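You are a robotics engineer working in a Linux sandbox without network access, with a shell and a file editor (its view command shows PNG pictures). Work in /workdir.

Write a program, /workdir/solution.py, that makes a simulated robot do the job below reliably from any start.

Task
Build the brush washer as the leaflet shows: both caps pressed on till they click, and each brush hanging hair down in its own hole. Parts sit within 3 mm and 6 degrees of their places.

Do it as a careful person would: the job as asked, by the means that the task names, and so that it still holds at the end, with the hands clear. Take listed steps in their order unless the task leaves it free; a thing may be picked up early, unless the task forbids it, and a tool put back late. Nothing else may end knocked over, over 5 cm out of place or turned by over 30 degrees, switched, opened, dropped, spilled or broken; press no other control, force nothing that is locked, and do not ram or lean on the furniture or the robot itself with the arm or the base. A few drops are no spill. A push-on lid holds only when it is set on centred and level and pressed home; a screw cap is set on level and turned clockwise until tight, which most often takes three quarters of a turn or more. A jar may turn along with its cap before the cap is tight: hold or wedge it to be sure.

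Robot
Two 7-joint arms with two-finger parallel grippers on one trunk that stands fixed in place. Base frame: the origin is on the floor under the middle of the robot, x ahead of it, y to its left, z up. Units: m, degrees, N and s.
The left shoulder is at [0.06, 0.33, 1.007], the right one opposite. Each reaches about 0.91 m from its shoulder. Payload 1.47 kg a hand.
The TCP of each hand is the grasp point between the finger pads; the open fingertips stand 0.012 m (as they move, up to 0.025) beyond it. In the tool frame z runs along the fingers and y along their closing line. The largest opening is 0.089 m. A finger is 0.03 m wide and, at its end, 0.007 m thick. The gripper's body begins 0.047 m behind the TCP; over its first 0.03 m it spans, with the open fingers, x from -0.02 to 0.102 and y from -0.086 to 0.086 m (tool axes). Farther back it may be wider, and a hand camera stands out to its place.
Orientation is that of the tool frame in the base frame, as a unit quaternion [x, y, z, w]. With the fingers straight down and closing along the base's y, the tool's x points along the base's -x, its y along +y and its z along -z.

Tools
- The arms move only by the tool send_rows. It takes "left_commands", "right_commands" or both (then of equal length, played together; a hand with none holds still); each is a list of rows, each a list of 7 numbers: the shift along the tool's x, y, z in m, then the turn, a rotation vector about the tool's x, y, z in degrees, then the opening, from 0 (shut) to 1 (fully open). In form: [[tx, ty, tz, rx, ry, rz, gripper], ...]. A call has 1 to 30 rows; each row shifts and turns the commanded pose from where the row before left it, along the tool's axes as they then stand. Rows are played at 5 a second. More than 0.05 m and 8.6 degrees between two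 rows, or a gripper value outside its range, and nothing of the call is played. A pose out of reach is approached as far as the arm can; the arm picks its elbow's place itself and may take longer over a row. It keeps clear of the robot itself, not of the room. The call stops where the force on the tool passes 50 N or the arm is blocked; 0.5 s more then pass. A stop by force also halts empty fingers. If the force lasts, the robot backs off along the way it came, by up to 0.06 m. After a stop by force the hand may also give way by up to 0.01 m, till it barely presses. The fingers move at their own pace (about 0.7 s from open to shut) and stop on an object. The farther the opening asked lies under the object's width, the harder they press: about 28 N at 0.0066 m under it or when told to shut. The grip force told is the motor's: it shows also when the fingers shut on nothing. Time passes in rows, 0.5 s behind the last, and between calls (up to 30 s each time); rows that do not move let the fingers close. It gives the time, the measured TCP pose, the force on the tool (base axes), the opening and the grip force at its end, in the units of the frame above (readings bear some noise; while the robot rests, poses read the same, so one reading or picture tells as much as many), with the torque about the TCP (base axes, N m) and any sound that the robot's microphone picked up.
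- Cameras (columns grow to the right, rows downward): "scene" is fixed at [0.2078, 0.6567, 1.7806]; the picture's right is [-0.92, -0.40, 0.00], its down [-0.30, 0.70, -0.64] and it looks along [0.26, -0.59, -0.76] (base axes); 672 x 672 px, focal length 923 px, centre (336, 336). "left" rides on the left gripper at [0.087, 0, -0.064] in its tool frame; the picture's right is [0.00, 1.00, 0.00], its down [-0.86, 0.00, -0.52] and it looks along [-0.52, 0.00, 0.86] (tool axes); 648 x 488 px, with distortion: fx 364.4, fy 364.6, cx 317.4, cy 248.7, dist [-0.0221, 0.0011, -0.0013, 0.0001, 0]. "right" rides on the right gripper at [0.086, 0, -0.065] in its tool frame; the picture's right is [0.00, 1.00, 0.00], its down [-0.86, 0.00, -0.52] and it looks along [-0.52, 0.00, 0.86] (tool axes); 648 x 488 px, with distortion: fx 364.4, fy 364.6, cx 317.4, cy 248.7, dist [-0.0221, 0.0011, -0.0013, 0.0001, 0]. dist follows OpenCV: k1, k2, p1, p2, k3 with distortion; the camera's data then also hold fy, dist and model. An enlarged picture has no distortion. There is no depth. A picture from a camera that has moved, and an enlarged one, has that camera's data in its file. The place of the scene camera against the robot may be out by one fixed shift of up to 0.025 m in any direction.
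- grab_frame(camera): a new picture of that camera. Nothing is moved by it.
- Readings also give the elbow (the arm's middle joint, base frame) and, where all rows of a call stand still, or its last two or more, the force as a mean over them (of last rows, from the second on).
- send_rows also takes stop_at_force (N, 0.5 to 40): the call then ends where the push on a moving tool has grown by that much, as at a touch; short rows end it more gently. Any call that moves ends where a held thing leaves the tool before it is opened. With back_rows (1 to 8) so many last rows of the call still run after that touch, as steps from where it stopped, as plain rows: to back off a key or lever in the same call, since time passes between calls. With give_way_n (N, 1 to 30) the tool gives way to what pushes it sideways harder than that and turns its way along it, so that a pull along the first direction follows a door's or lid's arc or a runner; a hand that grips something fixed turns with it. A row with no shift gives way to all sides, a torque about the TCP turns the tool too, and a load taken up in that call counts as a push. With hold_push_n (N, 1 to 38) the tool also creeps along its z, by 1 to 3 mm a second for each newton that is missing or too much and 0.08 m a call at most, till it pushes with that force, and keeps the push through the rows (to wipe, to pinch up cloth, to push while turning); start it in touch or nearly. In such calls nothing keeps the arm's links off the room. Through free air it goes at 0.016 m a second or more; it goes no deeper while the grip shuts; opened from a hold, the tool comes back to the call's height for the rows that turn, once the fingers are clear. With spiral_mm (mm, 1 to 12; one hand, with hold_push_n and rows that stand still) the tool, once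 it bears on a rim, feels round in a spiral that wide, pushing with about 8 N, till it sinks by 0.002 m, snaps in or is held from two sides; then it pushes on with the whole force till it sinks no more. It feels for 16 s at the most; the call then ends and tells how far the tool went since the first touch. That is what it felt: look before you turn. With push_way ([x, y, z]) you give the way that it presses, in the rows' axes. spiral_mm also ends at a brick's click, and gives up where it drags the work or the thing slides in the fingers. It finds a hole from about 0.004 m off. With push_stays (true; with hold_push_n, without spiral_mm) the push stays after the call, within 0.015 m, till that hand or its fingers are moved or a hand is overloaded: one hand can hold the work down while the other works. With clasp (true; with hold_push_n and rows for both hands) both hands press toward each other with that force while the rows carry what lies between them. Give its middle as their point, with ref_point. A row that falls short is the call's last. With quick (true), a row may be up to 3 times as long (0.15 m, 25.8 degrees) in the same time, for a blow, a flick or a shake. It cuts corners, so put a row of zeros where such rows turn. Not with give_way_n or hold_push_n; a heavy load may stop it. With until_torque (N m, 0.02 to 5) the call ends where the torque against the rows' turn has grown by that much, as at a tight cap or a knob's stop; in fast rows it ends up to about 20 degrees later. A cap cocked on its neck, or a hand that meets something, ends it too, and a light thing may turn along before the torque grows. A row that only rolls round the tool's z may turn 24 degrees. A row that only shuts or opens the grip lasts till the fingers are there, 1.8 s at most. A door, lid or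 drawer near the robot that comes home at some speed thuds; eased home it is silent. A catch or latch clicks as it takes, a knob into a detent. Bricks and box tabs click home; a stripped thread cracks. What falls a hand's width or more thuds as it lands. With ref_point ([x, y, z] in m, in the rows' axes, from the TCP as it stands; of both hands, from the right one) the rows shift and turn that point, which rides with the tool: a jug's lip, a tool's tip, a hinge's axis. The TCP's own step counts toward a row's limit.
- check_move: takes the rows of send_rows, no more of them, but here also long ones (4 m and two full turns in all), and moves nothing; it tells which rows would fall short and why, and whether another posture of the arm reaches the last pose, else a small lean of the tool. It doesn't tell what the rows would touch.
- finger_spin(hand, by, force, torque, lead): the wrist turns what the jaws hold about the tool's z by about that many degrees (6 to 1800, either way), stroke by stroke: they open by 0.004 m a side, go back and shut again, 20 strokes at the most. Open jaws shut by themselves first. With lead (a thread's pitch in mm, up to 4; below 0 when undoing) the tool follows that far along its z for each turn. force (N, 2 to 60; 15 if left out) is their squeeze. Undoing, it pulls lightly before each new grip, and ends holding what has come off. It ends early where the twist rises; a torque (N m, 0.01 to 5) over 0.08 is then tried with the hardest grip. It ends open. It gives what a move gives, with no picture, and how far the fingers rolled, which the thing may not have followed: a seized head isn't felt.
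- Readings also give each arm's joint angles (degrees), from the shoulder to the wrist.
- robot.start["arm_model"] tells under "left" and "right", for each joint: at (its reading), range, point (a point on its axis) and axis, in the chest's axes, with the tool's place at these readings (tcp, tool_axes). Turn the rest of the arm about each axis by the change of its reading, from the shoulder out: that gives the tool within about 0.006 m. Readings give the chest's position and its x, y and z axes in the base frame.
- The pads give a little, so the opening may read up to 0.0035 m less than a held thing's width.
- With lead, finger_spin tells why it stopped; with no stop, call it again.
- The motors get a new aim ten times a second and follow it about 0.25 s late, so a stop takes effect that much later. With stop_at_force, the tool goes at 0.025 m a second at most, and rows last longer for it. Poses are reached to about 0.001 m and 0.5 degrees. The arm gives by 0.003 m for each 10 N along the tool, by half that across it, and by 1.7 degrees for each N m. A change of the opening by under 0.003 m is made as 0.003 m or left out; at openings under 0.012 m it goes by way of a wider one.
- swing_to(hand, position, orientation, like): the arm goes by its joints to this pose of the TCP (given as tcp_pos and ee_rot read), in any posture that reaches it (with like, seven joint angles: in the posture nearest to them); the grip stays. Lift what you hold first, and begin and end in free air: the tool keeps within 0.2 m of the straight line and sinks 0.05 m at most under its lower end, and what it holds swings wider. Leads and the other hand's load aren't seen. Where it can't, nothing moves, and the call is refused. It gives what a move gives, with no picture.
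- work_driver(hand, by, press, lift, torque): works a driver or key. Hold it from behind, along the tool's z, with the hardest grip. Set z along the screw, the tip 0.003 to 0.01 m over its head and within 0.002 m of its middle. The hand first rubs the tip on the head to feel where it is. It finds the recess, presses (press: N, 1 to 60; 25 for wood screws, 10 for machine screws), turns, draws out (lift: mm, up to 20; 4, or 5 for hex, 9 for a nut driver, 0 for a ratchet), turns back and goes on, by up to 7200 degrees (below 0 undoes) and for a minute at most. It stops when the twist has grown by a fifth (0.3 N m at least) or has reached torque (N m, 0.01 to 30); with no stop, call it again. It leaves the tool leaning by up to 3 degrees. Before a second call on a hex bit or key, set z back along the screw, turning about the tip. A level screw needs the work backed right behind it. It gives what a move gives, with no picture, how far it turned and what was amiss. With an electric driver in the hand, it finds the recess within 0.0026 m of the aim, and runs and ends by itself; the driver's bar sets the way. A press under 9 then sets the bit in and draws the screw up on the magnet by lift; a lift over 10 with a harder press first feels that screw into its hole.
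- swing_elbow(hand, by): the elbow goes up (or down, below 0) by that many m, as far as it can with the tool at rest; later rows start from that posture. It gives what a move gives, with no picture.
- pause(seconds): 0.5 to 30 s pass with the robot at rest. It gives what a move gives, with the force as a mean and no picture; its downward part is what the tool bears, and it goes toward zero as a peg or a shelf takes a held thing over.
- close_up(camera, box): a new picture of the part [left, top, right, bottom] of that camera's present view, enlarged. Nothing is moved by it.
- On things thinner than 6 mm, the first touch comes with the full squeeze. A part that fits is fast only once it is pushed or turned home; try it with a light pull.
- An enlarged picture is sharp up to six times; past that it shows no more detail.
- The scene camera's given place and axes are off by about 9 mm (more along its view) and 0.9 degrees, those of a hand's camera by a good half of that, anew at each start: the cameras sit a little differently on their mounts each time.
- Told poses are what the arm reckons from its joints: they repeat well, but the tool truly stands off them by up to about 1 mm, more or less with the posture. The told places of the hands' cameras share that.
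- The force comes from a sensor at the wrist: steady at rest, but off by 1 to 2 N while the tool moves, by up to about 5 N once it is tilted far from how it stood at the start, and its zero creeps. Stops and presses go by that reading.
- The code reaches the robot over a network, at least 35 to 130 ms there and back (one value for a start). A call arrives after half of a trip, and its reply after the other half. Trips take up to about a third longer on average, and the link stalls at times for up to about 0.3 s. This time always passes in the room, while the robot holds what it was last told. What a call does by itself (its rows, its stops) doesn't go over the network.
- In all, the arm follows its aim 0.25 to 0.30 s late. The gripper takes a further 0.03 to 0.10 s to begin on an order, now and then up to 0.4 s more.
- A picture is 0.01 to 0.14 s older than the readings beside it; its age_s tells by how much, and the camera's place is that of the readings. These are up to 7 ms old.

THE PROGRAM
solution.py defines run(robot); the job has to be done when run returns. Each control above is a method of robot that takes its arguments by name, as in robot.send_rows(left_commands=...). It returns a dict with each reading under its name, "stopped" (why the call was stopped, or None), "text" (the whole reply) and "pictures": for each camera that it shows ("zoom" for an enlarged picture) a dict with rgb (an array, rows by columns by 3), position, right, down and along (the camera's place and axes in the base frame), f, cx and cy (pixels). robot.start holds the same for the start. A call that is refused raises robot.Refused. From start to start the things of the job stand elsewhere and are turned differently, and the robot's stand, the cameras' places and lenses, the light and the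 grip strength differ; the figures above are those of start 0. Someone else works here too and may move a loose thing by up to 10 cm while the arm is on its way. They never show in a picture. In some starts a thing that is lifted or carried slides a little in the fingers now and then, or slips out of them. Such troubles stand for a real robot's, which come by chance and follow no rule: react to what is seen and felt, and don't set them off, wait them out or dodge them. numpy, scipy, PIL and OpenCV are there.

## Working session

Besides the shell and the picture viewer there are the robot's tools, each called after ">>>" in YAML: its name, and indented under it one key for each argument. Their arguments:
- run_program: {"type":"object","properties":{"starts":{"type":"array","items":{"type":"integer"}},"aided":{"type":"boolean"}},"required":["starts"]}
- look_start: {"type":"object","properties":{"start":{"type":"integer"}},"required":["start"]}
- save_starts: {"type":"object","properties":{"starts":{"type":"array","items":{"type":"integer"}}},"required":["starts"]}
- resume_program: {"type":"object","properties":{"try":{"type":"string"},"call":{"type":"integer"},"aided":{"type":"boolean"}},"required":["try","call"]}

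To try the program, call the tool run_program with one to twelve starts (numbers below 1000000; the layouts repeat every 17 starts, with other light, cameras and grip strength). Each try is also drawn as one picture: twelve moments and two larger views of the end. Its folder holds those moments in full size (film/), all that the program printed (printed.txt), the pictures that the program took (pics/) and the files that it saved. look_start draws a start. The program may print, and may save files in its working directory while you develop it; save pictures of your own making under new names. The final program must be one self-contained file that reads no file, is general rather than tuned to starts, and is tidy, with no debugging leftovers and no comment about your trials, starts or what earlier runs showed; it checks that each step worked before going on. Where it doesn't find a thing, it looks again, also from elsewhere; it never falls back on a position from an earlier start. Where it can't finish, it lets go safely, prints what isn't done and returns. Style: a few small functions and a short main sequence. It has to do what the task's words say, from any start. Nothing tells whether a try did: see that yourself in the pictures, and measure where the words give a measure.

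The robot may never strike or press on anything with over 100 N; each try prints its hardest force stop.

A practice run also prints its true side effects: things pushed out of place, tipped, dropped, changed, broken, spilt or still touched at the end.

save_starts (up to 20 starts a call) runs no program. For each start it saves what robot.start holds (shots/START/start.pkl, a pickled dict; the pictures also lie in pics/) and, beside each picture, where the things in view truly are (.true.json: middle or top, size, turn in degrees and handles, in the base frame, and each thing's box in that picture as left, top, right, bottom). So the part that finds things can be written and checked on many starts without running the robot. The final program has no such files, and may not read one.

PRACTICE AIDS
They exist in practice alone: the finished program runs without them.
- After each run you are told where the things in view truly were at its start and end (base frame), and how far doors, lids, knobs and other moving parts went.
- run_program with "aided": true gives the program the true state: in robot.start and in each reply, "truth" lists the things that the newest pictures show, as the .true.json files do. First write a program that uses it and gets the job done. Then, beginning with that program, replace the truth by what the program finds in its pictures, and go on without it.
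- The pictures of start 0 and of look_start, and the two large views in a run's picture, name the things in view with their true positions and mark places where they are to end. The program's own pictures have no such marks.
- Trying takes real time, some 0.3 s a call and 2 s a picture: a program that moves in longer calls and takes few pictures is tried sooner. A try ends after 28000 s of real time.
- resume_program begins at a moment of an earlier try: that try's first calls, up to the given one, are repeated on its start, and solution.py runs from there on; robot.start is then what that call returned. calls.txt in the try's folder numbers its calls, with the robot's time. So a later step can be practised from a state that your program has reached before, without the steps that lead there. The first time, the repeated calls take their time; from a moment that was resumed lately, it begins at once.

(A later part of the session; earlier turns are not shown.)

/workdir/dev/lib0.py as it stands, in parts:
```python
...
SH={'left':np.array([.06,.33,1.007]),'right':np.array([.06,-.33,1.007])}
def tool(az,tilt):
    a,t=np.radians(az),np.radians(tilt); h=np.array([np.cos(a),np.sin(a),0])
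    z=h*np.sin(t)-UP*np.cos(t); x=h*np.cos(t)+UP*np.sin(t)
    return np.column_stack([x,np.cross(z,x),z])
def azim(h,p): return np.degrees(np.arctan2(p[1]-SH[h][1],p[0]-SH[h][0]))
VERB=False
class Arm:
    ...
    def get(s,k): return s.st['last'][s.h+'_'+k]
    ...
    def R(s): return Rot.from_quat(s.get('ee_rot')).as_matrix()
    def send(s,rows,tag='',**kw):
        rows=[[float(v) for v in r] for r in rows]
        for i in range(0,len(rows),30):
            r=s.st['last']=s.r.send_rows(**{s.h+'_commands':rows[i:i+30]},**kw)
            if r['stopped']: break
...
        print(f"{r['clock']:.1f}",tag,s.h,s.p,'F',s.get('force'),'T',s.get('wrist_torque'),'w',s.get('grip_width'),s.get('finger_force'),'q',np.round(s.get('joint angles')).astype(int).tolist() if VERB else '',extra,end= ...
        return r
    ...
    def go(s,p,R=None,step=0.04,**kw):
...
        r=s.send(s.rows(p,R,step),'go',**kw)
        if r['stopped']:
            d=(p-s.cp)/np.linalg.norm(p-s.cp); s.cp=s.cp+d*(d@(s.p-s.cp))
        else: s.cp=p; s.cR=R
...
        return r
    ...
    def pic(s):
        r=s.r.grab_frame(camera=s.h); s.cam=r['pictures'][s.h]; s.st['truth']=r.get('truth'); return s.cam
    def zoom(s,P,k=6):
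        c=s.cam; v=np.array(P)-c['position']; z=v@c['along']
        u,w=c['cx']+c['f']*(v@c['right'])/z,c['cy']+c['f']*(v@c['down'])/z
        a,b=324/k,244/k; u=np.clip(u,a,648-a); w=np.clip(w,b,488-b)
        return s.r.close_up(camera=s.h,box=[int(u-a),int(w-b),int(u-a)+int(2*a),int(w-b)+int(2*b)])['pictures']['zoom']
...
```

View /workdir/out/a.png

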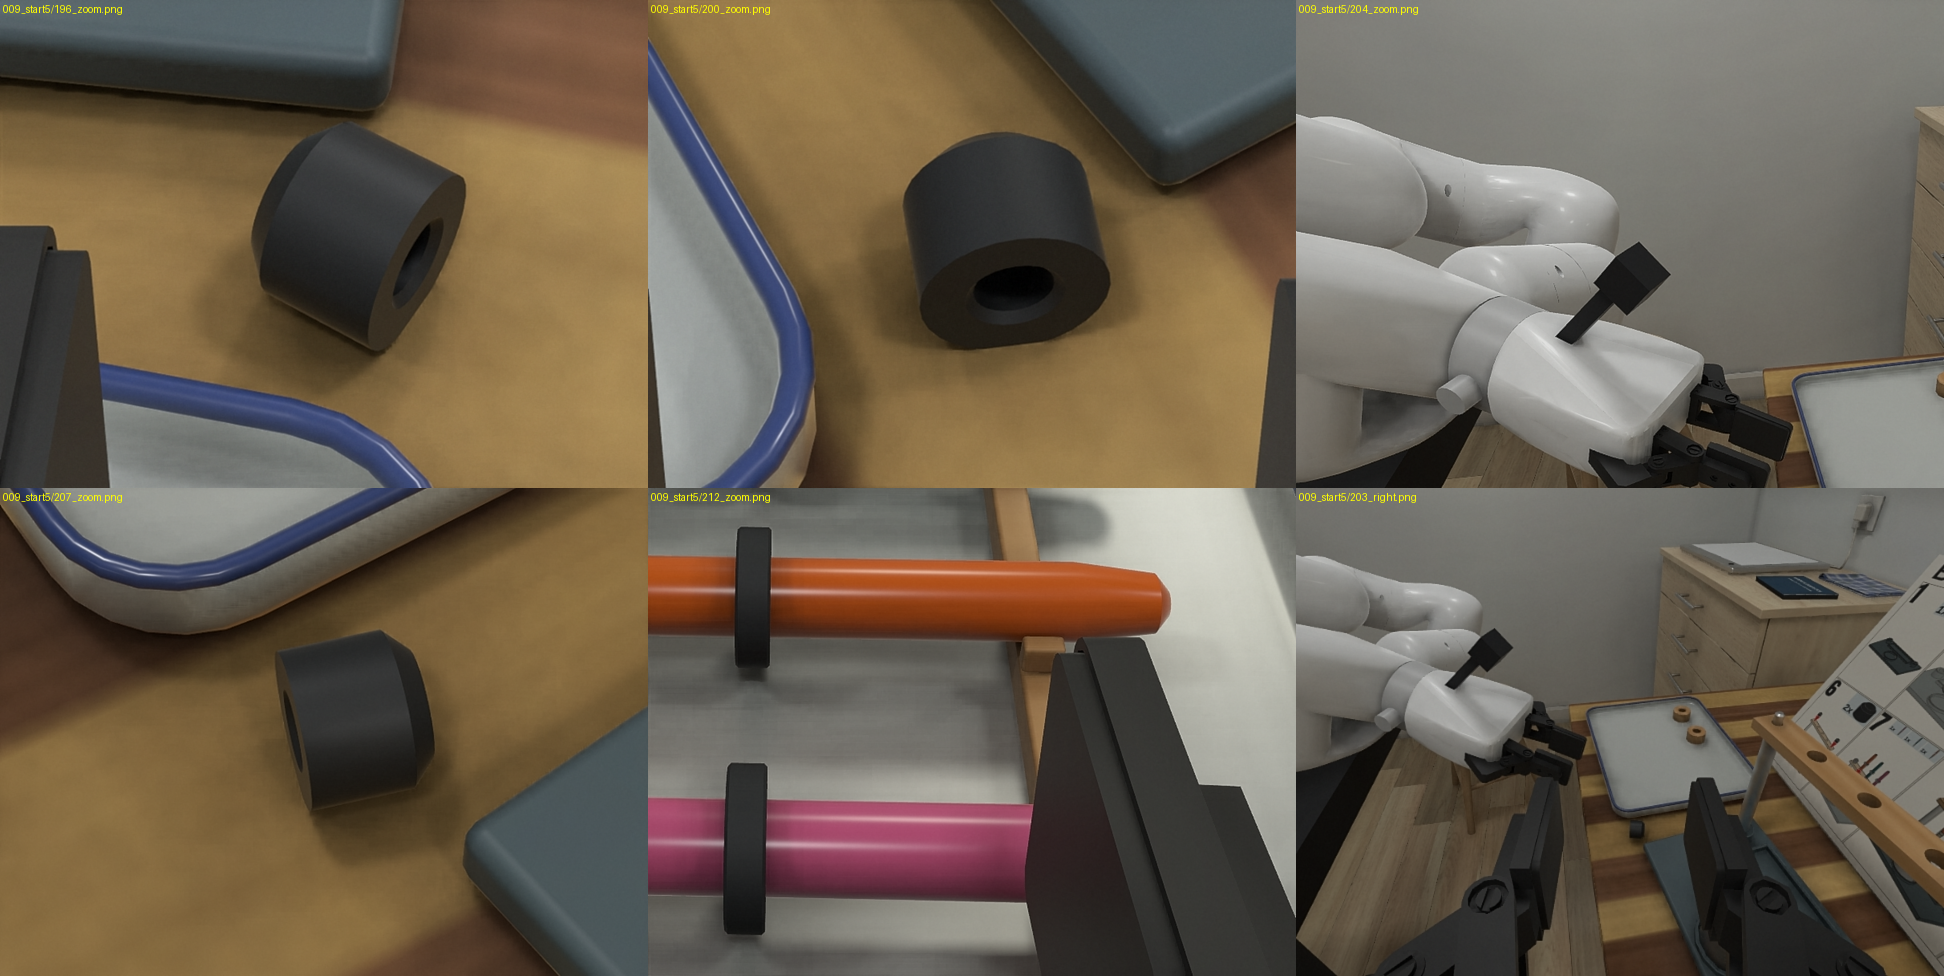

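```bash
cd /workdir
cat > dev/e5.py <<'EOF'
MOUNT=np.array([.0865,0,-.0645])
def ext(h,p,z):
    v=p-0.247*z-SH[h]; a=v@z; return np.hypot(a,np.linalg.norm(v-a*z)-.076)
def run(robot):
    import io,contextlib
    f=open('log.txt','w')
    with contextlib.redirect_stdout(f): main(robot)
def main(robot):
    global VERB; VERB=True
    st={'last':robot.start}; L=Arm(robot,'left',st); R=Arm(robot,'right',st); data=[]; tr={}
    def note(t):
        for x in t or []:
            if 'yaw' in x: tr[(x['name'],tuple(np.round(x['centre'],2)))]=x
    note(robot.start['truth'])
    def snap(A,tag,P=None,k=1):
        if P is None: pic=A.pic(); note(st['truth'])
        else:
            Rc=A.R@Rot.from_euler('xyz',[-31.14,0,90],degrees=True).as_matrix()
            A.cam=dict(position=A.p+A.R@MOUNT,right=Rc[:,0],down=Rc[:,1],along=Rc[:,2],f=364.4,cx=317.4,cy=248.7); pic=A.zoom(P,k)
        data.append(dict(tag=tag,hand=A.h,pic=pic,p=A.p,R=A.R,w=A.get('grip_width'),q=A.get('joint angles')))
    def swing(A,p,T):
        r=st['last']=robot.swing_to(hand=A.h,position=[float(v) for v in p],orientation=[float(v) for v in Rot.from_matrix(T).as_quat()],like=[-45,45,65,120,-60,45,40])
        A.cp=np.array(p); A.cR=T; print('swing',r['clock'],A.p,A.get('joint angles'),A.get('elbow'),r['stopped'],[l for l in r['text'].split('\n') if not l.startswith(('left_','right_','chest'))])
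    def lookpose(P,az,tilt,d):
        T=tool(az,tilt); a=np.radians(31-8); ray=T@np.array([-np.sin(a),0,np.cos(a)])
        return P-ray*(d/-ray[2])-T@MOUNT,T
    def still(A): A.send([[0]*6+[A.g]],'still')
    swing(L,[.46,.22,1.07],tool(0,36)); swing(R,[.46,-.22,1.07],tool(0,36))
    snap(L,'survey'); snap(R,'survey')
    c=lambda n:np.array([v for k,v in tr.items() if k[0]==n][0]['centre'])
    base=c('washer base')
    for A,side in ((L,1),(R,-1)):
        (R if A is L else L).go([.46,-side*.36,1.07],tool(0,36))
        P=base+[0,side*.28,0]; a0=azim(A.h,P)
        A.go(*lookpose(P,a0,33,.32)); still(A); snap(A,'tray'); snap(A,'trayzoom',P,1.6)
        a0=azim(A.h,base)
        for da,t in ((0,31),(40,42),(0,55),(-40,42)):
            p,T=lookpose(base,a0+da,t,.31)
            print('ext',ext(A.h,p,T[:,2]))
            A.go(p,T); still(A); snap(A,'calib',base,1.7)
        if A is R:
            A.go(base+[-.02,-.03,.3],tool(0,70)); snap(A,'leaf',base+[.2,-.08,.06],3)
        A.go([.46,side*.36,1.07],tool(0,36))
    pickle.dump(dict(views=data,truth=list(tr.values())),open('data.pkl','wb'))
EOF
cat dev/lib0.py dev/e5.py > solution.py
```

```text
(no output)
```

>>> run_program:
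  starts: [4,11]
  aided: true

```text
start 4: the program ran to its end; ended at 52 s after 42 calls; force stops 0; side effects: none; picture: runs/010_start4/film.png
truly, at the start (base frame, m): washer base middle [0.695, -0.083, 0.774], turned -92.0 degrees; rinsing pot middle [0.666, 0.258, 0.792], turned -93.0 degrees; pot sieve middle [0.661, 0.168, 0.801], turned -93.0 degrees; washer post middle [0.757, 0.258, 0.845], turned -93.0 degrees; washer post middle [0.753, 0.198, 0.845], turned -93.0 degrees; brush rail middle [0.769, -0.399, 0.769], turned -90.0 degrees; orange brush middle [0.678, -0.401, 0.778], turned 0.0 degrees; teal brush middle [0.722, -0.401, 0.778], turned 0.0 degrees; pink brush middle [0.634, -0.401, 0.778], turned 0.0 degrees; post cap middle [0.748, 0.108, 0.772], turned -93.0 degrees; post cap middle [0.693, 0.111, 0.772], turned -93.0 degrees
truly, at the end (base frame, m): washer base middle [0.695, -0.083, 0.774], turned -92.0 degrees; rinsing pot middle [0.666, 0.258, 0.792], turned -93.0 degrees; pot sieve middle [0.661, 0.168, 0.801], turned -93.0 degrees; washer post middle [0.757, 0.258, 0.845], turned -93.0 degrees; washer post middle [0.753, 0.198, 0.845], turned -93.0 degrees; brush rail middle [0.769, -0.399, 0.769], turned -90.0 degrees; orange brush middle [0.678, -0.401, 0.778], turned 0.0 degrees; teal brush middle [0.722, -0.401, 0.778], turned 0.0 degrees; pink brush middle [0.634, -0.401, 0.778], turned 0.0 degrees; post cap middle [0.748, 0.108, 0.772], turned -93.0 degrees; post cap middle [0.693, 0.111, 0.772], turned -93.0 degrees; hanging part tray middle [0.703, -0.399, 0.768], turned -90.0 degrees
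truly, parts that move: brush drawer slides from 0 (shut) to 300 (open) mm: 0 at the start, 0 to 0 on the way, 0 at the end

start 11: the program ran to its end; ended at 47 s after 42 calls; force stops 0; side effects: none; picture: runs/010_start11/film.png
truly, at the start (base frame, m): washer base middle [0.473, 0.02, 0.774], turned -90.0 degrees; rinsing pot middle [0.475, 0.345, 0.792], turned -90.0 degrees; pot sieve middle [0.475, 0.255, 0.801], turned -90.0 degrees; washer post middle [0.565, 0.35, 0.845], turned -90.0 degrees; washer post middle [0.565, 0.29, 0.845], turned -90.0 degrees; brush rail middle [0.569, -0.249, 0.769], turned -87.0 degrees; orange brush middle [0.478, -0.256, 0.778], turned 3.0 degrees; teal brush middle [0.522, -0.254, 0.778], turned 3.0 degrees; pink brush middle [0.434, -0.258, 0.778], turned 3.0 degrees; post cap middle [0.565, 0.2, 0.772], turned -90.0 degrees; post cap middle [0.51, 0.2, 0.772], turned -90.0 degrees; hanging part tray middle [0.503, -0.252, 0.768], turned -87.0 degrees; washer part tray middle [0.51, 0.28, 0.77], turned -90.0 degrees; washer leaflet middle [0.715, 0.045, 0.893], turned -90.0 degrees; brush drawer middle [0.546, 0.09, 0.648], slid to 0.0 (shut 0.0, open 0.3)
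truly, at the end (base frame, m): washer base middle [0.473, 0.02, 0.774], turned -90.0 degrees; rinsing pot middle [0.475, 0.345, 0.792], turned -90.0 degrees; pot sieve middle [0.475, 0.255, 0.801], turned -90.0 degrees; washer post middle [0.565, 0.35, 0.845], turned -90.0 degrees; washer post middle [0.565, 0.29, 0.845], turned -90.0 degrees; brush rail middle [0.569, -0.249, 0.769], turned -87.0 degrees; orange brush middle [0.478, -0.256, 0.778], turned 3.0 degrees; teal brush middle [0.522, -0.254, 0.778], turned 3.0 degrees; pink brush middle [0.434, -0.258, 0.778], turned 3.0 degrees; post cap middle [0.565, 0.2, 0.772], turned -90.0 degrees; post cap middle [0.51, 0.2, 0.772], turned -90.0 degrees; washer part tray middle [0.51, 0.28, 0.77], turned -90.0 degrees; hanging part tray middle [0.503, -0.252, 0.768], turned -87.0 degrees; blank sheet middle [0.48, -0.51, 0.76], its own corners [[0.399, -0.433, 0.761], [0.411, -0.598, 0.761], [0.56, -0.587, 0.761], [0.549, -0.423, 0.761]], 100% lying open; paper towel middle [0.72, -0.445, 0.76], its own corners [[0.667, -0.364, 0.761], [0.64, -0.501, 0.76], [0.773, -0.527, 0.76], [0.799, -0.389, 0.761]], 100% lying open; mixing flap middle [0.74, -0.515, 0.772], turned to 180.0 degrees (shut 0.0, open 180.0)
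truly, parts that move: brush drawer slides from 0 (shut) to 300 (open) mm: 0 at the start, 0 to 0 on the way, 0 at the end; mixing flap turns from 0 (shut) to 180 (open) degrees: 180 at the start, 180 to 180 on the way, 180 at the end
```

```bash
cd /workdir; for d in runs/010* runs/011*; do ls $d | tr '\n' ' '; grep -v still $d/log.txt | sed 's/F \[.*q \[/q [/' | cut -c1-190; done
```

```text
calls.txt data.pkl film film.png log.txt pics printed.txt solution.py swing 4.4 [0.4601 0.2199 1.0707] [20.1, -37.1, -0.7, 146.5, -19.3, 37.7, 31.2] [-0.0658, 0.377, 1.2721] None ['clock: 4.4']
swing 8.5 [ 0.4603 -0.2205  1.0697] [20.3, -36.9, -0.9, 146.3, -19.1, 37.9, 31.1] [-0.0649, -0.377, 1.2731] None ['clock: 8.5']
10.0 go right [ 0.4598 -0.3602  1.0699] q [17, -44, -20, 149, -20, 38, 10] []   err [-0.2 -0.2 -0.1] deg [0.07 0.25 0.14]
11.6 go left [0.3792 0.3066 0.9925] q [17, -61, -14, 169, -22, 40, 15] []   err [-0.2 -0.2 -0.3] deg [ 0.11 -0.14  0.13]
ext 0.2824982002682014
15.1 go left [0.4056 0.0709 0.9839] q [47, -27, -11, 152, -12, 24, 8] []   err [ 0.2  0.2 -0.3] deg [-0.06 -0.28  0.13]
ext 0.3050023078774144
18.7 go left [0.3457 0.0132 0.9784] q [16, -27, 43, 146, -31, 37, 84] []   err [0.4 0.1 0.2] deg [ 0.05 -0.2  -0.02]
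ext 0.09357813033875416
21.6 go left [0.322  0.1329 0.9766] q [63, -82, -51, 181, -90, 36, 50] []   err [ 1.3 -1.5  0.5] deg [-0.25 -0.21 -0.14]
ext 0.30500230787741445
24.4 go left [0.4445 0.1445 0.9779] q [96, -81, -72, 143, -57, 54, -21] []   err [ 0.5 -0.  -0.3] deg [ 0.13 -0.08 -0.2 ]
27.8 go left [0.4607 0.3601 1.0701] q [56, -64, -44, 145, -60, 61, 39] []   err [0.7 0.1 0.1] deg [ 0.11 -0.25  0.04]
28.6 go left [0.4608 0.3599 1.0699] q [56, -64, -44, 145, -60, 61, 39] []   err [ 0.8 -0.1 -0.1] deg [ 0.14 -0.22 -0.07]
30.0 go right [ 0.3801 -0.2754  0.992 ] q [21, -59, -12, 168, -19, 38, 14] []   err [-0.4  0.3 -0.8] deg [-0.06 -0.24 -0.07]
ext 0.3039500890950603
33.1 go right [ 0.4084 -0.0342  0.9841] q [48, -21, -8, 147, -7, 23, 5] []   err [-0.1  0.4 -0.1] deg [-0.32  0.12  0.08]
ext 0.32409886227407075
35.8 go right [ 0.4513 -0.1056  0.9784] q [84, -35, -63, 144, 9, 31, -67] []   err [-0.1  0.4  0.2] deg [-0.16  0.01 -0.01]
ext 0.1156399457731925
39.9 go right [ 0.3282 -0.1039  0.9754] q [43, -45, 22, 170, 104, -6, -81] []   err [ 0.5 -0.7 -0.7] deg [-0.05  0.05  0.06]
ext 0.3240988622740708
42.6 go right [0.3453 0.0198 0.9784] q [37, 15, 44, 116, 119, -63, -66] []   err [0.2 0.4 0.2] deg [-0.02  0.16  0.08]
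45.0 go right [ 0.4524 -0.0104  1.0744] q [36, 12, 35, 123, 88, -67, -52] []   err [-0.6 -0.4  0.4] deg [ 0.09 -0.05  0.07]
47.4 go right [ 0.4591 -0.3595  1.0695] q [55, -26, -40, 120, 148, -48, -153] []   err [-0.9  0.5 -0.5] deg [0.15 0.11 0.29]
calls.txt data.pkl film film.png log.txt pics printed.txt solution.py swing 3.0 [0.4601 0.2197 1.0705] [19.2, -37.0, 0.2, 146.5, -18.7, 37.4, 30.8] [-0.0669, 0.3739, 1.2729] None ['clock: 3.0']
swing 5.9 [ 0.4605 -0.2197  1.0702] [20.0, -36.8, -0.4, 146.3, -19.5, 37.9, 31.7] [-0.065, -0.376, 1.2729] None ['clock: 5.9']
7.6 go right [ 0.4594 -0.3604  1.0704] q [17, -44, -20, 149, -20, 38, 10] []   err [-0.6 -0.4  0.4] deg [ 0.07 -0.    0.14]
9.4 go left [0.6031 0.2163 0.9927] q [27, -3, -15, 130, -2, 20, 1] []   err [-0.1  0.1 -0.1] deg [ 0.09 -0.09 -0.24]
ext 0.5034250657224936
13.4 go left [ 0.6251 -0.0355  0.985 ] q [35, 19, -2, 101, 1, 28, -1] []   err [0.9 1.4 0.8] deg [ 0.11 -0.    0.03]
ext 0.510821055084136
17.3 go left [ 0.5681 -0.0985  0.9786] q [74, 26, -32, 98, -34, 39, 78] []   err [ 0.  -0.   0.4] deg [-0.08 -0.18  0.01]
ext 0.32473314134958464
20.7 go left [0.534  0.0193 0.9762] q [32, 5, 0, 117, -175, -4, 175] []   err [-1.3 -1.6  0.1] deg [0.05 0.31 0.43]
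ext 0.5108210550841358
24.0 go left [0.5353 0.0201 0.9764] q [32, 5, 0, 117, -175, -3, 175] ['left hand out of reach, approached as far as the arm can: row 1 (row 1: joint 5, 7 at its end (1 is at the shoulder); s
28.6 go left [0.1669 0.1402 0.9848] q [67, -46, 27, 155, -20, 84, 133] []   err [-293.1 -219.8  -85.2] deg [-10.26  -8.14  40.32]
30.3 go left [0.1674 0.1408 0.9839] q [67, -46, 27, 155, -20, 84, 133] []   err [-292.6 -219.2  -86.1] deg [-10.26  -8.14  40.32]
31.9 go right [ 0.602  -0.3592  0.9933] q [25, -6, -28, 132, -7, 20, 5] []   err [ 0.7 -1.1  0.5] deg [0.15 0.   0.03]
ext 0.43132169087631606
35.9 go right [ 0.6164 -0.1144  0.9848] q [36, 6, -14, 120, 4, 23, -3] []   err [ 0.1 -0.8  0.6] deg [ 0.08 -0.03  0.05]
ext 0.4420314782794117
39.8 go right [ 0.6341 -0.195   0.9786] q [14, 10, -11, 113, 55, 46, -93] []   err [0.6 0.1 0.4] deg [ 0.06  0.11 -0.16]
ext 0.2497045989924173
43.0 go right [ 0.5173 -0.1512  0.9763] q [2, -10, 23, 134, 162, -1, -157] []   err [-0.2  0.9  0.2] deg [-0.05  0.09  0.04]
ext 0.4420314782794118
46.2 go right [ 0.5743 -0.0414  0.9776] q [-108, -45, 131, 70, 176, -52, -120] []   err [ 0.4  0.5 -0.6] deg [-0.06  0.07 -0.03]
49.1 go right [ 0.6748 -0.1132  1.0743] q [-91, -39, 108, 99, 144, -7, -102] []   err [-0.2 -0.2  0.3] deg [ 0.19 -0.05  0.13]
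51.7 go right [ 0.4597 -0.3588  1.0699] q [23, -18, -22, 118, 170, -44, -175] []   err [-0.3  1.2 -0.1] deg [-0.07  0.11  0.22]ls: cannot access 'runs/011*': No such file or directory
grep: runs/011*/log.txt: No such file or directory
```

```bash
cd /workdir; cat > dev/t2.py <<'EOF'
import pickle,numpy as np,sys,time
sys.path.insert(0,'dev')
exec(open('dev/lib0.py').read())
import cv2
d=pickle.load(open('shots/0/start.pkl','rb'))
class K:
    def __init__(s,m):
        s.at=np.radians(m['at']); s.pt=np.array(m['point'])+[0,0,1.007]; s.ax=np.array(m['axis']); s.ax/=np.linalg.norm(s.ax,axis=1)[:,None]
        s.lim=np.radians(m['range']); s.T=np.eye(4); s.T[:3,:3]=np.array(m['tool_axes']).T; s.T[:3,3]=np.array(m['tcp'])+[0,0,1.007]
    def fk(s,q):
        R=np.eye(3); t=np.zeros(3); P=[];A=[]
        for i in range(7):
            P.append(R@s.pt[i]+t); A.append(R@s.ax[i])
            Ri=cv2.Rodrigues(s.ax[i]*(q[i]-s.at[i]))[0]; t=t+R@(s.pt[i]-Ri@s.pt[i]); R=R@Ri
        p=R@s.T[:3,3]+t; P=np.array(P);A=np.array(A)
        return p,R@s.T[:3,:3],np.vstack([np.cross(A,p-P).T,A.T*.3]),P
    def ik(s,p,R,q,n=60):
        q=q.copy()
        for i in range(n):
            p1,R1,J,P=s.fk(q); e=np.r_[p-p1,.3*cv2.Rodrigues(R@R1.T)[0].ravel()]
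            if np.linalg.norm(e)<1e-5: return q
            dq=J.T@np.linalg.solve(J@J.T+1e-4*np.eye(6),e); q=np.clip(q+dq*min(1,.4/abs(dq).max()),*s.lim.T)
k=K(d['arm_model']['right']); rng=np.random.default_rng(0)
def explore(name,p,R):
    p=np.array(p); sols=[]
    for i in range(150):
        q=k.ik(p,R,rng.uniform(*k.lim.T)*.8,40)
        if q is None: continue
        _,_,J,P=k.fk(q); m=np.degrees(np.minimum(q-k.lim[:,0],k.lim[:,1]-q)).min(); sv=np.linalg.svd(J)[1][-1]
        if P[3][2]<1.0 or P[3][1]>-.18 or m<15: continue
        sols.append((sv,m,np.degrees(q).round().astype(int),P[3].round(2)))
    sols.sort(key=lambda s:-s[0]); out=[]
    for s in sols:
        if all(abs(s[2]-o[2]).max()>70 for o in out): out.append(s)
    print(name,p)
    for s in out[:4]: print('    %.3f %3.0f'%s[:2],s[2],s[3])
explore('A near',[.47,-.3,.8],tool(0,31))
explore('A mid',[.6,-.1,.95],tool(25,31))
explore('A far',[.75,0.05,.95],tool(30,35))
explore('B near',[.57,-.25,.79],tool(90,20))
explore('B place',[.52,0.02,.95],tool(90,20))
explore('C near',[.43,-.3,.8],tool(-90,-20))
explore('C far',[.72,-.45,.8],tool(-90,-20))
explore('D near',[.51,0.02,1.07],tool(15,70))
explore('D far',[.73,-.1,.96],tool(15,70))
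EOF
python3 dev/t2.py
```

```text
A near [ 0.47 -0.3   0.8 ]
    0.118  25 [  84  -84  -93  156 -119   70   67] [ 0.08 -0.63  1.03]
    0.116  24 [ -97   86   87  157 -119   71   66] [ 0.08 -0.63  1.02]
    0.059  27 [ 122  -35 -101  154   67  -42  -64] [ 0.2  -0.45  1.24]
    0.053  25 [ 72  29 -81 156 -62 -32  67] [ 0.15 -0.2   1.26]
A mid [ 0.6  -0.1   0.95]
    0.126  58 [-53  60  95 118 -84  57  47] [ 0.25 -0.5   1.16]
    0.115  49 [126 -49 -91 118 -75  47  45] [ 0.23 -0.48  1.2 ]
    0.087  18 [  41   28  -30   85 -153  -41  157] [ 0.21 -0.23  1.24]
    0.086  20 [ -22   68   97   92   90  -75 -131] [ 0.33 -0.38  1.12]
A far [0.75 0.05 0.95]
    0.089  27 [  -7   91  111   67 -116   77   27] [ 0.36 -0.32  1.02]
    0.083  74 [28 44  1 71  0 30 -2] [ 0.27 -0.22  1.18]
B near [ 0.57 -0.25  0.79]
    0.133  30 [-67  88  88 113 -75  73 -46] [ 0.22 -0.58  1.02]
    0.127  40 [114 -76 -98 114 -65  63 -49] [ 0.22 -0.57  1.07]
    0.121  56 [  25   26  -24  117   44   47 -119] [ 0.23 -0.28  1.25]
    0.121  26 [-148  -28  149  116   48   49 -122] [ 0.23 -0.26  1.24]
B place [0.52 0.02 0.95]
    0.125  33 [-29  85 108 101 -76  87 -15] [ 0.34 -0.43  1.05]
    0.118  28 [147 -68 -84 102 -61  72 -20] [ 0.32 -0.43  1.12]
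    0.113  75 [ 48  15 -18 106  27  53 -74] [ 0.15 -0.25  1.28]
    0.091  56 [-97 -26 119 104  47  62 -86] [ 0.12 -0.19  1.26]
C near [ 0.43 -0.3   0.8 ]
    0.144  29 [-96  89  91 142 -74  76 134] [ 0.08 -0.63  1.01]
    0.133  37 [ 84 -61 -94 144 -57  52 124] [ 0.09 -0.59  1.15]
    0.112  32 [114 -71 -92 122 118 -63 -40] [ 0.22 -0.56  1.1 ]
    0.111  26 [  27   35  -49  121 -124  -58 -149] [ 0.25 -0.28  1.23]
C far [ 0.72 -0.45  0.8 ]
    0.062  42 [ 11  76 -72  55  84  96  50] [ 0.35 -0.32  1.06]
    0.061  32 [132 -84 -98  56 -60  85  96] [ 0.29 -0.51  1.03]
    0.059  61 [-18  57   3  59  18  71  67] [ 0.32 -0.41  1.12]
D near [0.51 0.02 1.07]
    0.141  43 [ -39   71  111  136 -132   86   89] [ 0.3  -0.46  1.12]
    0.084  51 [  83  -10  -38  130 -110   33  118] [ 0.09 -0.35  1.3 ]
    0.074  40 [  6  15  59 125  69 -55 -52] [ 0.16 -0.28  1.28]
    0.059  52 [ 73   8 -14 127  72 -43 -45] [ 0.1  -0.25  1.29]
D far [ 0.73 -0.1   0.96]
    0.123  24 [ 133  -86  -90  111 -151   51   75] [ 0.3  -0.51  1.03]
    0.119  19 [ 156  -93  -78  102   26  -69 -112] [ 0.35 -0.4   1.  ]
    0.119  25 [ -24   93  101  102   26  -69 -111] [ 0.35 -0.4   1.  ]
    0.119  25 [ -46   80   87  110 -150   48   80] [ 0.3  -0.5   1.06]
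```

```bash
cd /workdir && ls && cat dev/lib0.py && cat dev/e5.py && cat dev/t2.py && cat dev/truth.py && cat dev/mont.py
```

```text
dev
out
pics
runs
shots
solution.py
start0
import numpy as np, pickle, time
from scipy.spatial.transform import Rotation as Rot
np.set_printoptions(precision=4,suppress=True,linewidth=200)
UP=np.array([0,0,1.])
SH={'left':np.array([.06,.33,1.007]),'right':np.array([.06,-.33,1.007])}
def tool(az,tilt):
    a,t=np.radians(az),np.radians(tilt); h=np.array([np.cos(a),np.sin(a),0])
    z=h*np.sin(t)-UP*np.cos(t); x=h*np.cos(t)+UP*np.sin(t)
    return np.column_stack([x,np.cross(z,x),z])
def azim(h,p): return np.degrees(np.arctan2(p[1]-SH[h][1],p[0]-SH[h][0]))
VERB=False
class Arm:
    def __init__(s,robot,h,st):
        s.r=robot; s.h=h; s.st=st; s.cp=s.p; s.cR=s.R; s.g=min(1,st['last'][h+'_grip_width']/0.0888)
        if st['last'][h+'_finger_force']>5: s.g=0
    def get(s,k): return s.st['last'][s.h+'_'+k]
    @property
    def p(s): return np.array(s.get('tcp_pos'))
    @property
    def R(s): return Rot.from_quat(s.get('ee_rot')).as_matrix()
    def send(s,rows,tag='',**kw):
        rows=[[float(v) for v in r] for r in rows]
        for i in range(0,len(rows),30):
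            r=s.st['last']=s.r.send_rows(**{s.h+'_commands':rows[i:i+30]},**kw)
            if r['stopped']: break
        extra=[l for l in r['text'].split('\n') if not l.startswith(("left_","right_","chest","clock","truth")) and 'joints allow' not in l]
        print(f"{r['clock']:.1f}",tag,s.h,s.p,'F',s.get('force'),'T',s.get('wrist_torque'),'w',s.get('grip_width'),s.get('finger_force'),'q',np.round(s.get('joint angles')).astype(int).tolist() if VERB else '',extra,end='' if tag=='go' else '\n')
        return r
    def rows(s,p,R=None,step=0.04,p0=None,R0=None):
        p0=s.cp; R0=s.cR
        R=R0 if R is None else R
        rv=Rot.from_matrix(R0.T@R).as_rotvec(degrees=True)
        n=int(max(1,np.ceil(np.linalg.norm(p-p0)/step),np.ceil(np.linalg.norm(rv)/8)))
        rows=[];Rc=R0
        for i in range(n):
            rows.append([*(Rc.T@(p-p0)/n),*(rv/n),s.g]); Rc=Rc@Rot.from_rotvec(rv/n,degrees=True).as_matrix()
        return rows
    def go(s,p,R=None,step=0.04,**kw):
        p=np.array(p,float); R=s.cR if R is None else R
        r=s.send(s.rows(p,R,step),'go',**kw)
        if r['stopped']:
            d=(p-s.cp)/np.linalg.norm(p-s.cp); s.cp=s.cp+d*(d@(s.p-s.cp))
        else: s.cp=p; s.cR=R
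        print('   err',((s.p-p)*1e3).round(1),'deg',Rot.from_matrix(s.R@R.T).as_rotvec(degrees=True).round(2))
        return r
    def by(s,d,**kw): return s.go(s.cp+np.array(d),**kw)
    def grip(s,w):
        s.g=min(1,max(0,w/0.0888)); return s.send([[0]*6+[s.g]],'grip')
    def flip(s):
        m=s.r.start['arm_model'][s.h]
        sg=-np.sign(s.get('joint angles')[6])*np.sign(np.dot(m['axis'][6],m['tool_axes'][2]))
        s.send([[0,0,0,0,0,sg*22.5,s.g]]*8,'flip'); s.cR=s.cR@np.diag([-1.,-1,1])
    def pic(s):
        r=s.r.grab_frame(camera=s.h); s.cam=r['pictures'][s.h]; s.st['truth']=r.get('truth'); return s.cam
    def zoom(s,P,k=6):
        c=s.cam; v=np.array(P)-c['position']; z=v@c['along']
        u,w=c['cx']+c['f']*(v@c['right'])/z,c['cy']+c['f']*(v@c['down'])/z
        a,b=324/k,244/k; u=np.clip(u,a,648-a); w=np.clip(w,b,488-b)
        return s.r.close_up(camera=s.h,box=[int(u-a),int(w-b),int(u-a)+int(2*a),int(w-b)+int(2*b)])['pictures']['zoom']
def things(tr,name): return [t for t in tr if t['name']==name]
def show(tr,*names):
    for t in tr:
        if t['name'] in names: print('   TRUE',t['name'],t['centre'],t.get('yaw'),t.get('tilt'),t.get('foot_top_z'))
MOUNT=np.array([.0865,0,-.0645])
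def ext(h,p,z):
    v=p-0.247*z-SH[h]; a=v@z; return np.hypot(a,np.linalg.norm(v-a*z)-.076)
def run(robot):
    import io,contextlib
    f=open('log.txt','w')
    with contextlib.redirect_stdout(f): main(robot)
def main(robot):
    global VERB; VERB=True
    st={'last':robot.start}; L=Arm(robot,'left',st); R=Arm(robot,'right',st); data=[]; tr={}
    def note(t):
        for x in t or []:
            if 'yaw' in x: tr[(x['name'],tuple(np.round(x['centre'],2)))]=x
    note(robot.start['truth'])
    def snap(A,tag,P=None,k=1):
        if P is None: pic=A.pic(); note(st['truth'])
        else:
            Rc=A.R@Rot.from_euler('xyz',[-31.14,0,90],degrees=True).as_matrix()
            A.cam=dict(position=A.p+A.R@MOUNT,right=Rc[:,0],down=Rc[:,1],along=Rc[:,2],f=364.4,cx=317.4,cy=248.7); pic=A.zoom(P,k)
        data.append(dict(tag=tag,hand=A.h,pic=pic,p=A.p,R=A.R,w=A.get('grip_width'),q=A.get('joint angles')))
    def swing(A,p,T):
        r=st['last']=robot.swing_to(hand=A.h,position=[float(v) for v in p],orientation=[float(v) for v in Rot.from_matrix(T).as_quat()],like=[-45,45,65,120,-60,45,40])
        A.cp=np.array(p); A.cR=T; print('swing',r['clock'],A.p,A.get('joint angles'),A.get('elbow'),r['stopped'],[l for l in r['text'].split('\n') if not l.startswith(('left_','right_','chest'))])
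    def lookpose(P,az,tilt,d):
        T=tool(az,tilt); a=np.radians(31-8); ray=T@np.array([-np.sin(a),0,np.cos(a)])
        return P-ray*(d/-ray[2])-T@MOUNT,T
    def still(A): A.send([[0]*6+[A.g]],'still')
    swing(L,[.46,.22,1.07],tool(0,36)); swing(R,[.46,-.22,1.07],tool(0,36))
    snap(L,'survey'); snap(R,'survey')
    c=lambda n:np.array([v for k,v in tr.items() if k[0]==n][0]['centre'])
    base=c('washer base')
    for A,side in ((L,1),(R,-1)):
        (R if A is L else L).go([.46,-side*.36,1.07],tool(0,36))
        P=base+[0,side*.28,0]; a0=azim(A.h,P)
        A.go(*lookpose(P,a0,33,.32)); still(A); snap(A,'tray'); snap(A,'trayzoom',P,1.6)
        a0=azim(A.h,base)
        for da,t in ((0,31),(40,42),(0,55),(-40,42)):
            p,T=lookpose(base,a0+da,t,.31)
            print('ext',ext(A.h,p,T[:,2]))
            A.go(p,T); still(A); snap(A,'calib',base,1.7)
        if A is R:
            A.go(base+[-.02,-.03,.3],tool(0,70)); snap(A,'leaf',base+[.2,-.08,.06],3)
        A.go([.46,side*.36,1.07],tool(0,36))
    pickle.dump(dict(views=data,truth=list(tr.values())),open('data.pkl','wb'))
import pickle,numpy as np,sys,time
sys.path.insert(0,'dev')
exec(open('dev/lib0.py').read())
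import cv2
d=pickle.load(open('shots/0/start.pkl','rb'))
class K:
    def __init__(s,m):
        s.at=np.radians(m['at']); s.pt=np.array(m['point'])+[0,0,1.007]; s.ax=np.array(m['axis']); s.ax/=np.linalg.norm(s.ax,axis=1)[:,None]
        s.lim=np.radians(m['range']); s.T=np.eye(4); s.T[:3,:3]=np.array(m['tool_axes']).T; s.T[:3,3]=np.array(m['tcp'])+[0,0,1.007]
    def fk(s,q):
        R=np.eye(3); t=np.zeros(3); P=[];A=[]
        for i in range(7):
            P.append(R@s.pt[i]+t); A.append(R@s.ax[i])
            Ri=cv2.Rodrigues(s.ax[i]*(q[i]-s.at[i]))[0]; t=t+R@(s.pt[i]-Ri@s.pt[i]); R=R@Ri
        p=R@s.T[:3,3]+t; P=np.array(P);A=np.array(A)
        return p,R@s.T[:3,:3],np.vstack([np.cross(A,p-P).T,A.T*.3]),P
    def ik(s,p,R,q,n=60):
        q=q.copy()
        for i in range(n):
            p1,R1,J,P=s.fk(q); e=np.r_[p-p1,.3*cv2.Rodrigues(R@R1.T)[0].ravel()]
            if np.linalg.norm(e)<1e-5: return q
            dq=J.T@np.linalg.solve(J@J.T+1e-4*np.eye(6),e); q=np.clip(q+dq*min(1,.4/abs(dq).max()),*s.lim.T)
k=K(d['arm_model']['right']); rng=np.random.default_rng(0)
def explore(name,p,R):
    p=np.array(p); sols=[]
    for i in range(150):
        q=k.ik(p,R,rng.uniform(*k.lim.T)*.8,40)
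        if q is None: continue
        _,_,J,P=k.fk(q); m=np.degrees(np.minimum(q-k.lim[:,0],k.lim[:,1]-q)).min(); sv=np.linalg.svd(J)[1][-1]
        if P[3][2]<1.0 or P[3][1]>-.18 or m<15: continue
        sols.append((sv,m,np.degrees(q).round().astype(int),P[3].round(2)))
    sols.sort(key=lambda s:-s[0]); out=[]
    for s in sols:
        if all(abs(s[2]-o[2]).max()>70 for o in out): out.append(s)
    print(name,p)
    for s in out[:4]: print('    %.3f %3.0f'%s[:2],s[2],s[3])
explore('A near',[.47,-.3,.8],tool(0,31))
explore('A mid',[.6,-.1,.95],tool(25,31))
explore('A far',[.75,0.05,.95],tool(30,35))
explore('B near',[.57,-.25,.79],tool(90,20))
explore('B place',[.52,0.02,.95],tool(90,20))
explore('C near',[.43,-.3,.8],tool(-90,-20))
explore('C far',[.72,-.45,.8],tool(-90,-20))
explore('D near',[.51,0.02,1.07],tool(15,70))
explore('D far',[.73,-.1,.96],tool(15,70))
import json,pickle,numpy as np
def truth(i):
    th={}
    for c in ['scene','left','right']:
        for t in json.load(open(f'/workdir/shots/{i%17}/pics/000_{c}.true.json'))['things']:
            th[(t['name'],tuple(t['centre']))]=t
    out={}
    for (n,c),t in sorted(th.items()): out.setdefault(n,[]).append(t)
    return out
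import sys
from PIL import Image, ImageDraw
def mont(files,out,cols=3,rot=False,scale=1.0,label=True):
    ims=[Image.open(f).convert('RGB') for f in files]
    if rot: ims=[i.rotate(180) for i in ims]
    if scale!=1: ims=[i.resize((int(i.width*scale),int(i.height*scale)),Image.LANCZOS) for i in ims]
    w=max(i.width for i in ims);h=max(i.height for i in ims)
    rows=(len(ims)+cols-1)//cols
    W=Image.new('RGB',(w*min(cols,len(ims)),h*rows))
    for k,(i,f) in enumerate(zip(ims,files)):
        if label: ImageDraw.Draw(i).text((3,3),'/'.join(f.split('/')[-3:]).replace('/pics',''),fill=(255,255,0))
        W.paste(i,(w*(k%cols),h*(k//cols)))
    W.save(out)
if __name__=='__main__':
    import argparse
    a=argparse.ArgumentParser();a.add_argument('files',nargs='+');a.add_argument('-o',default='out/m.png');a.add_argument('-c',type=int,default=3);a.add_argument('-r',action='store_true');a.add_argument('-s',type=float,default=1)
    a=a.parse_args();mont(a.files,a.o,a.c,a.r,a.s)
```

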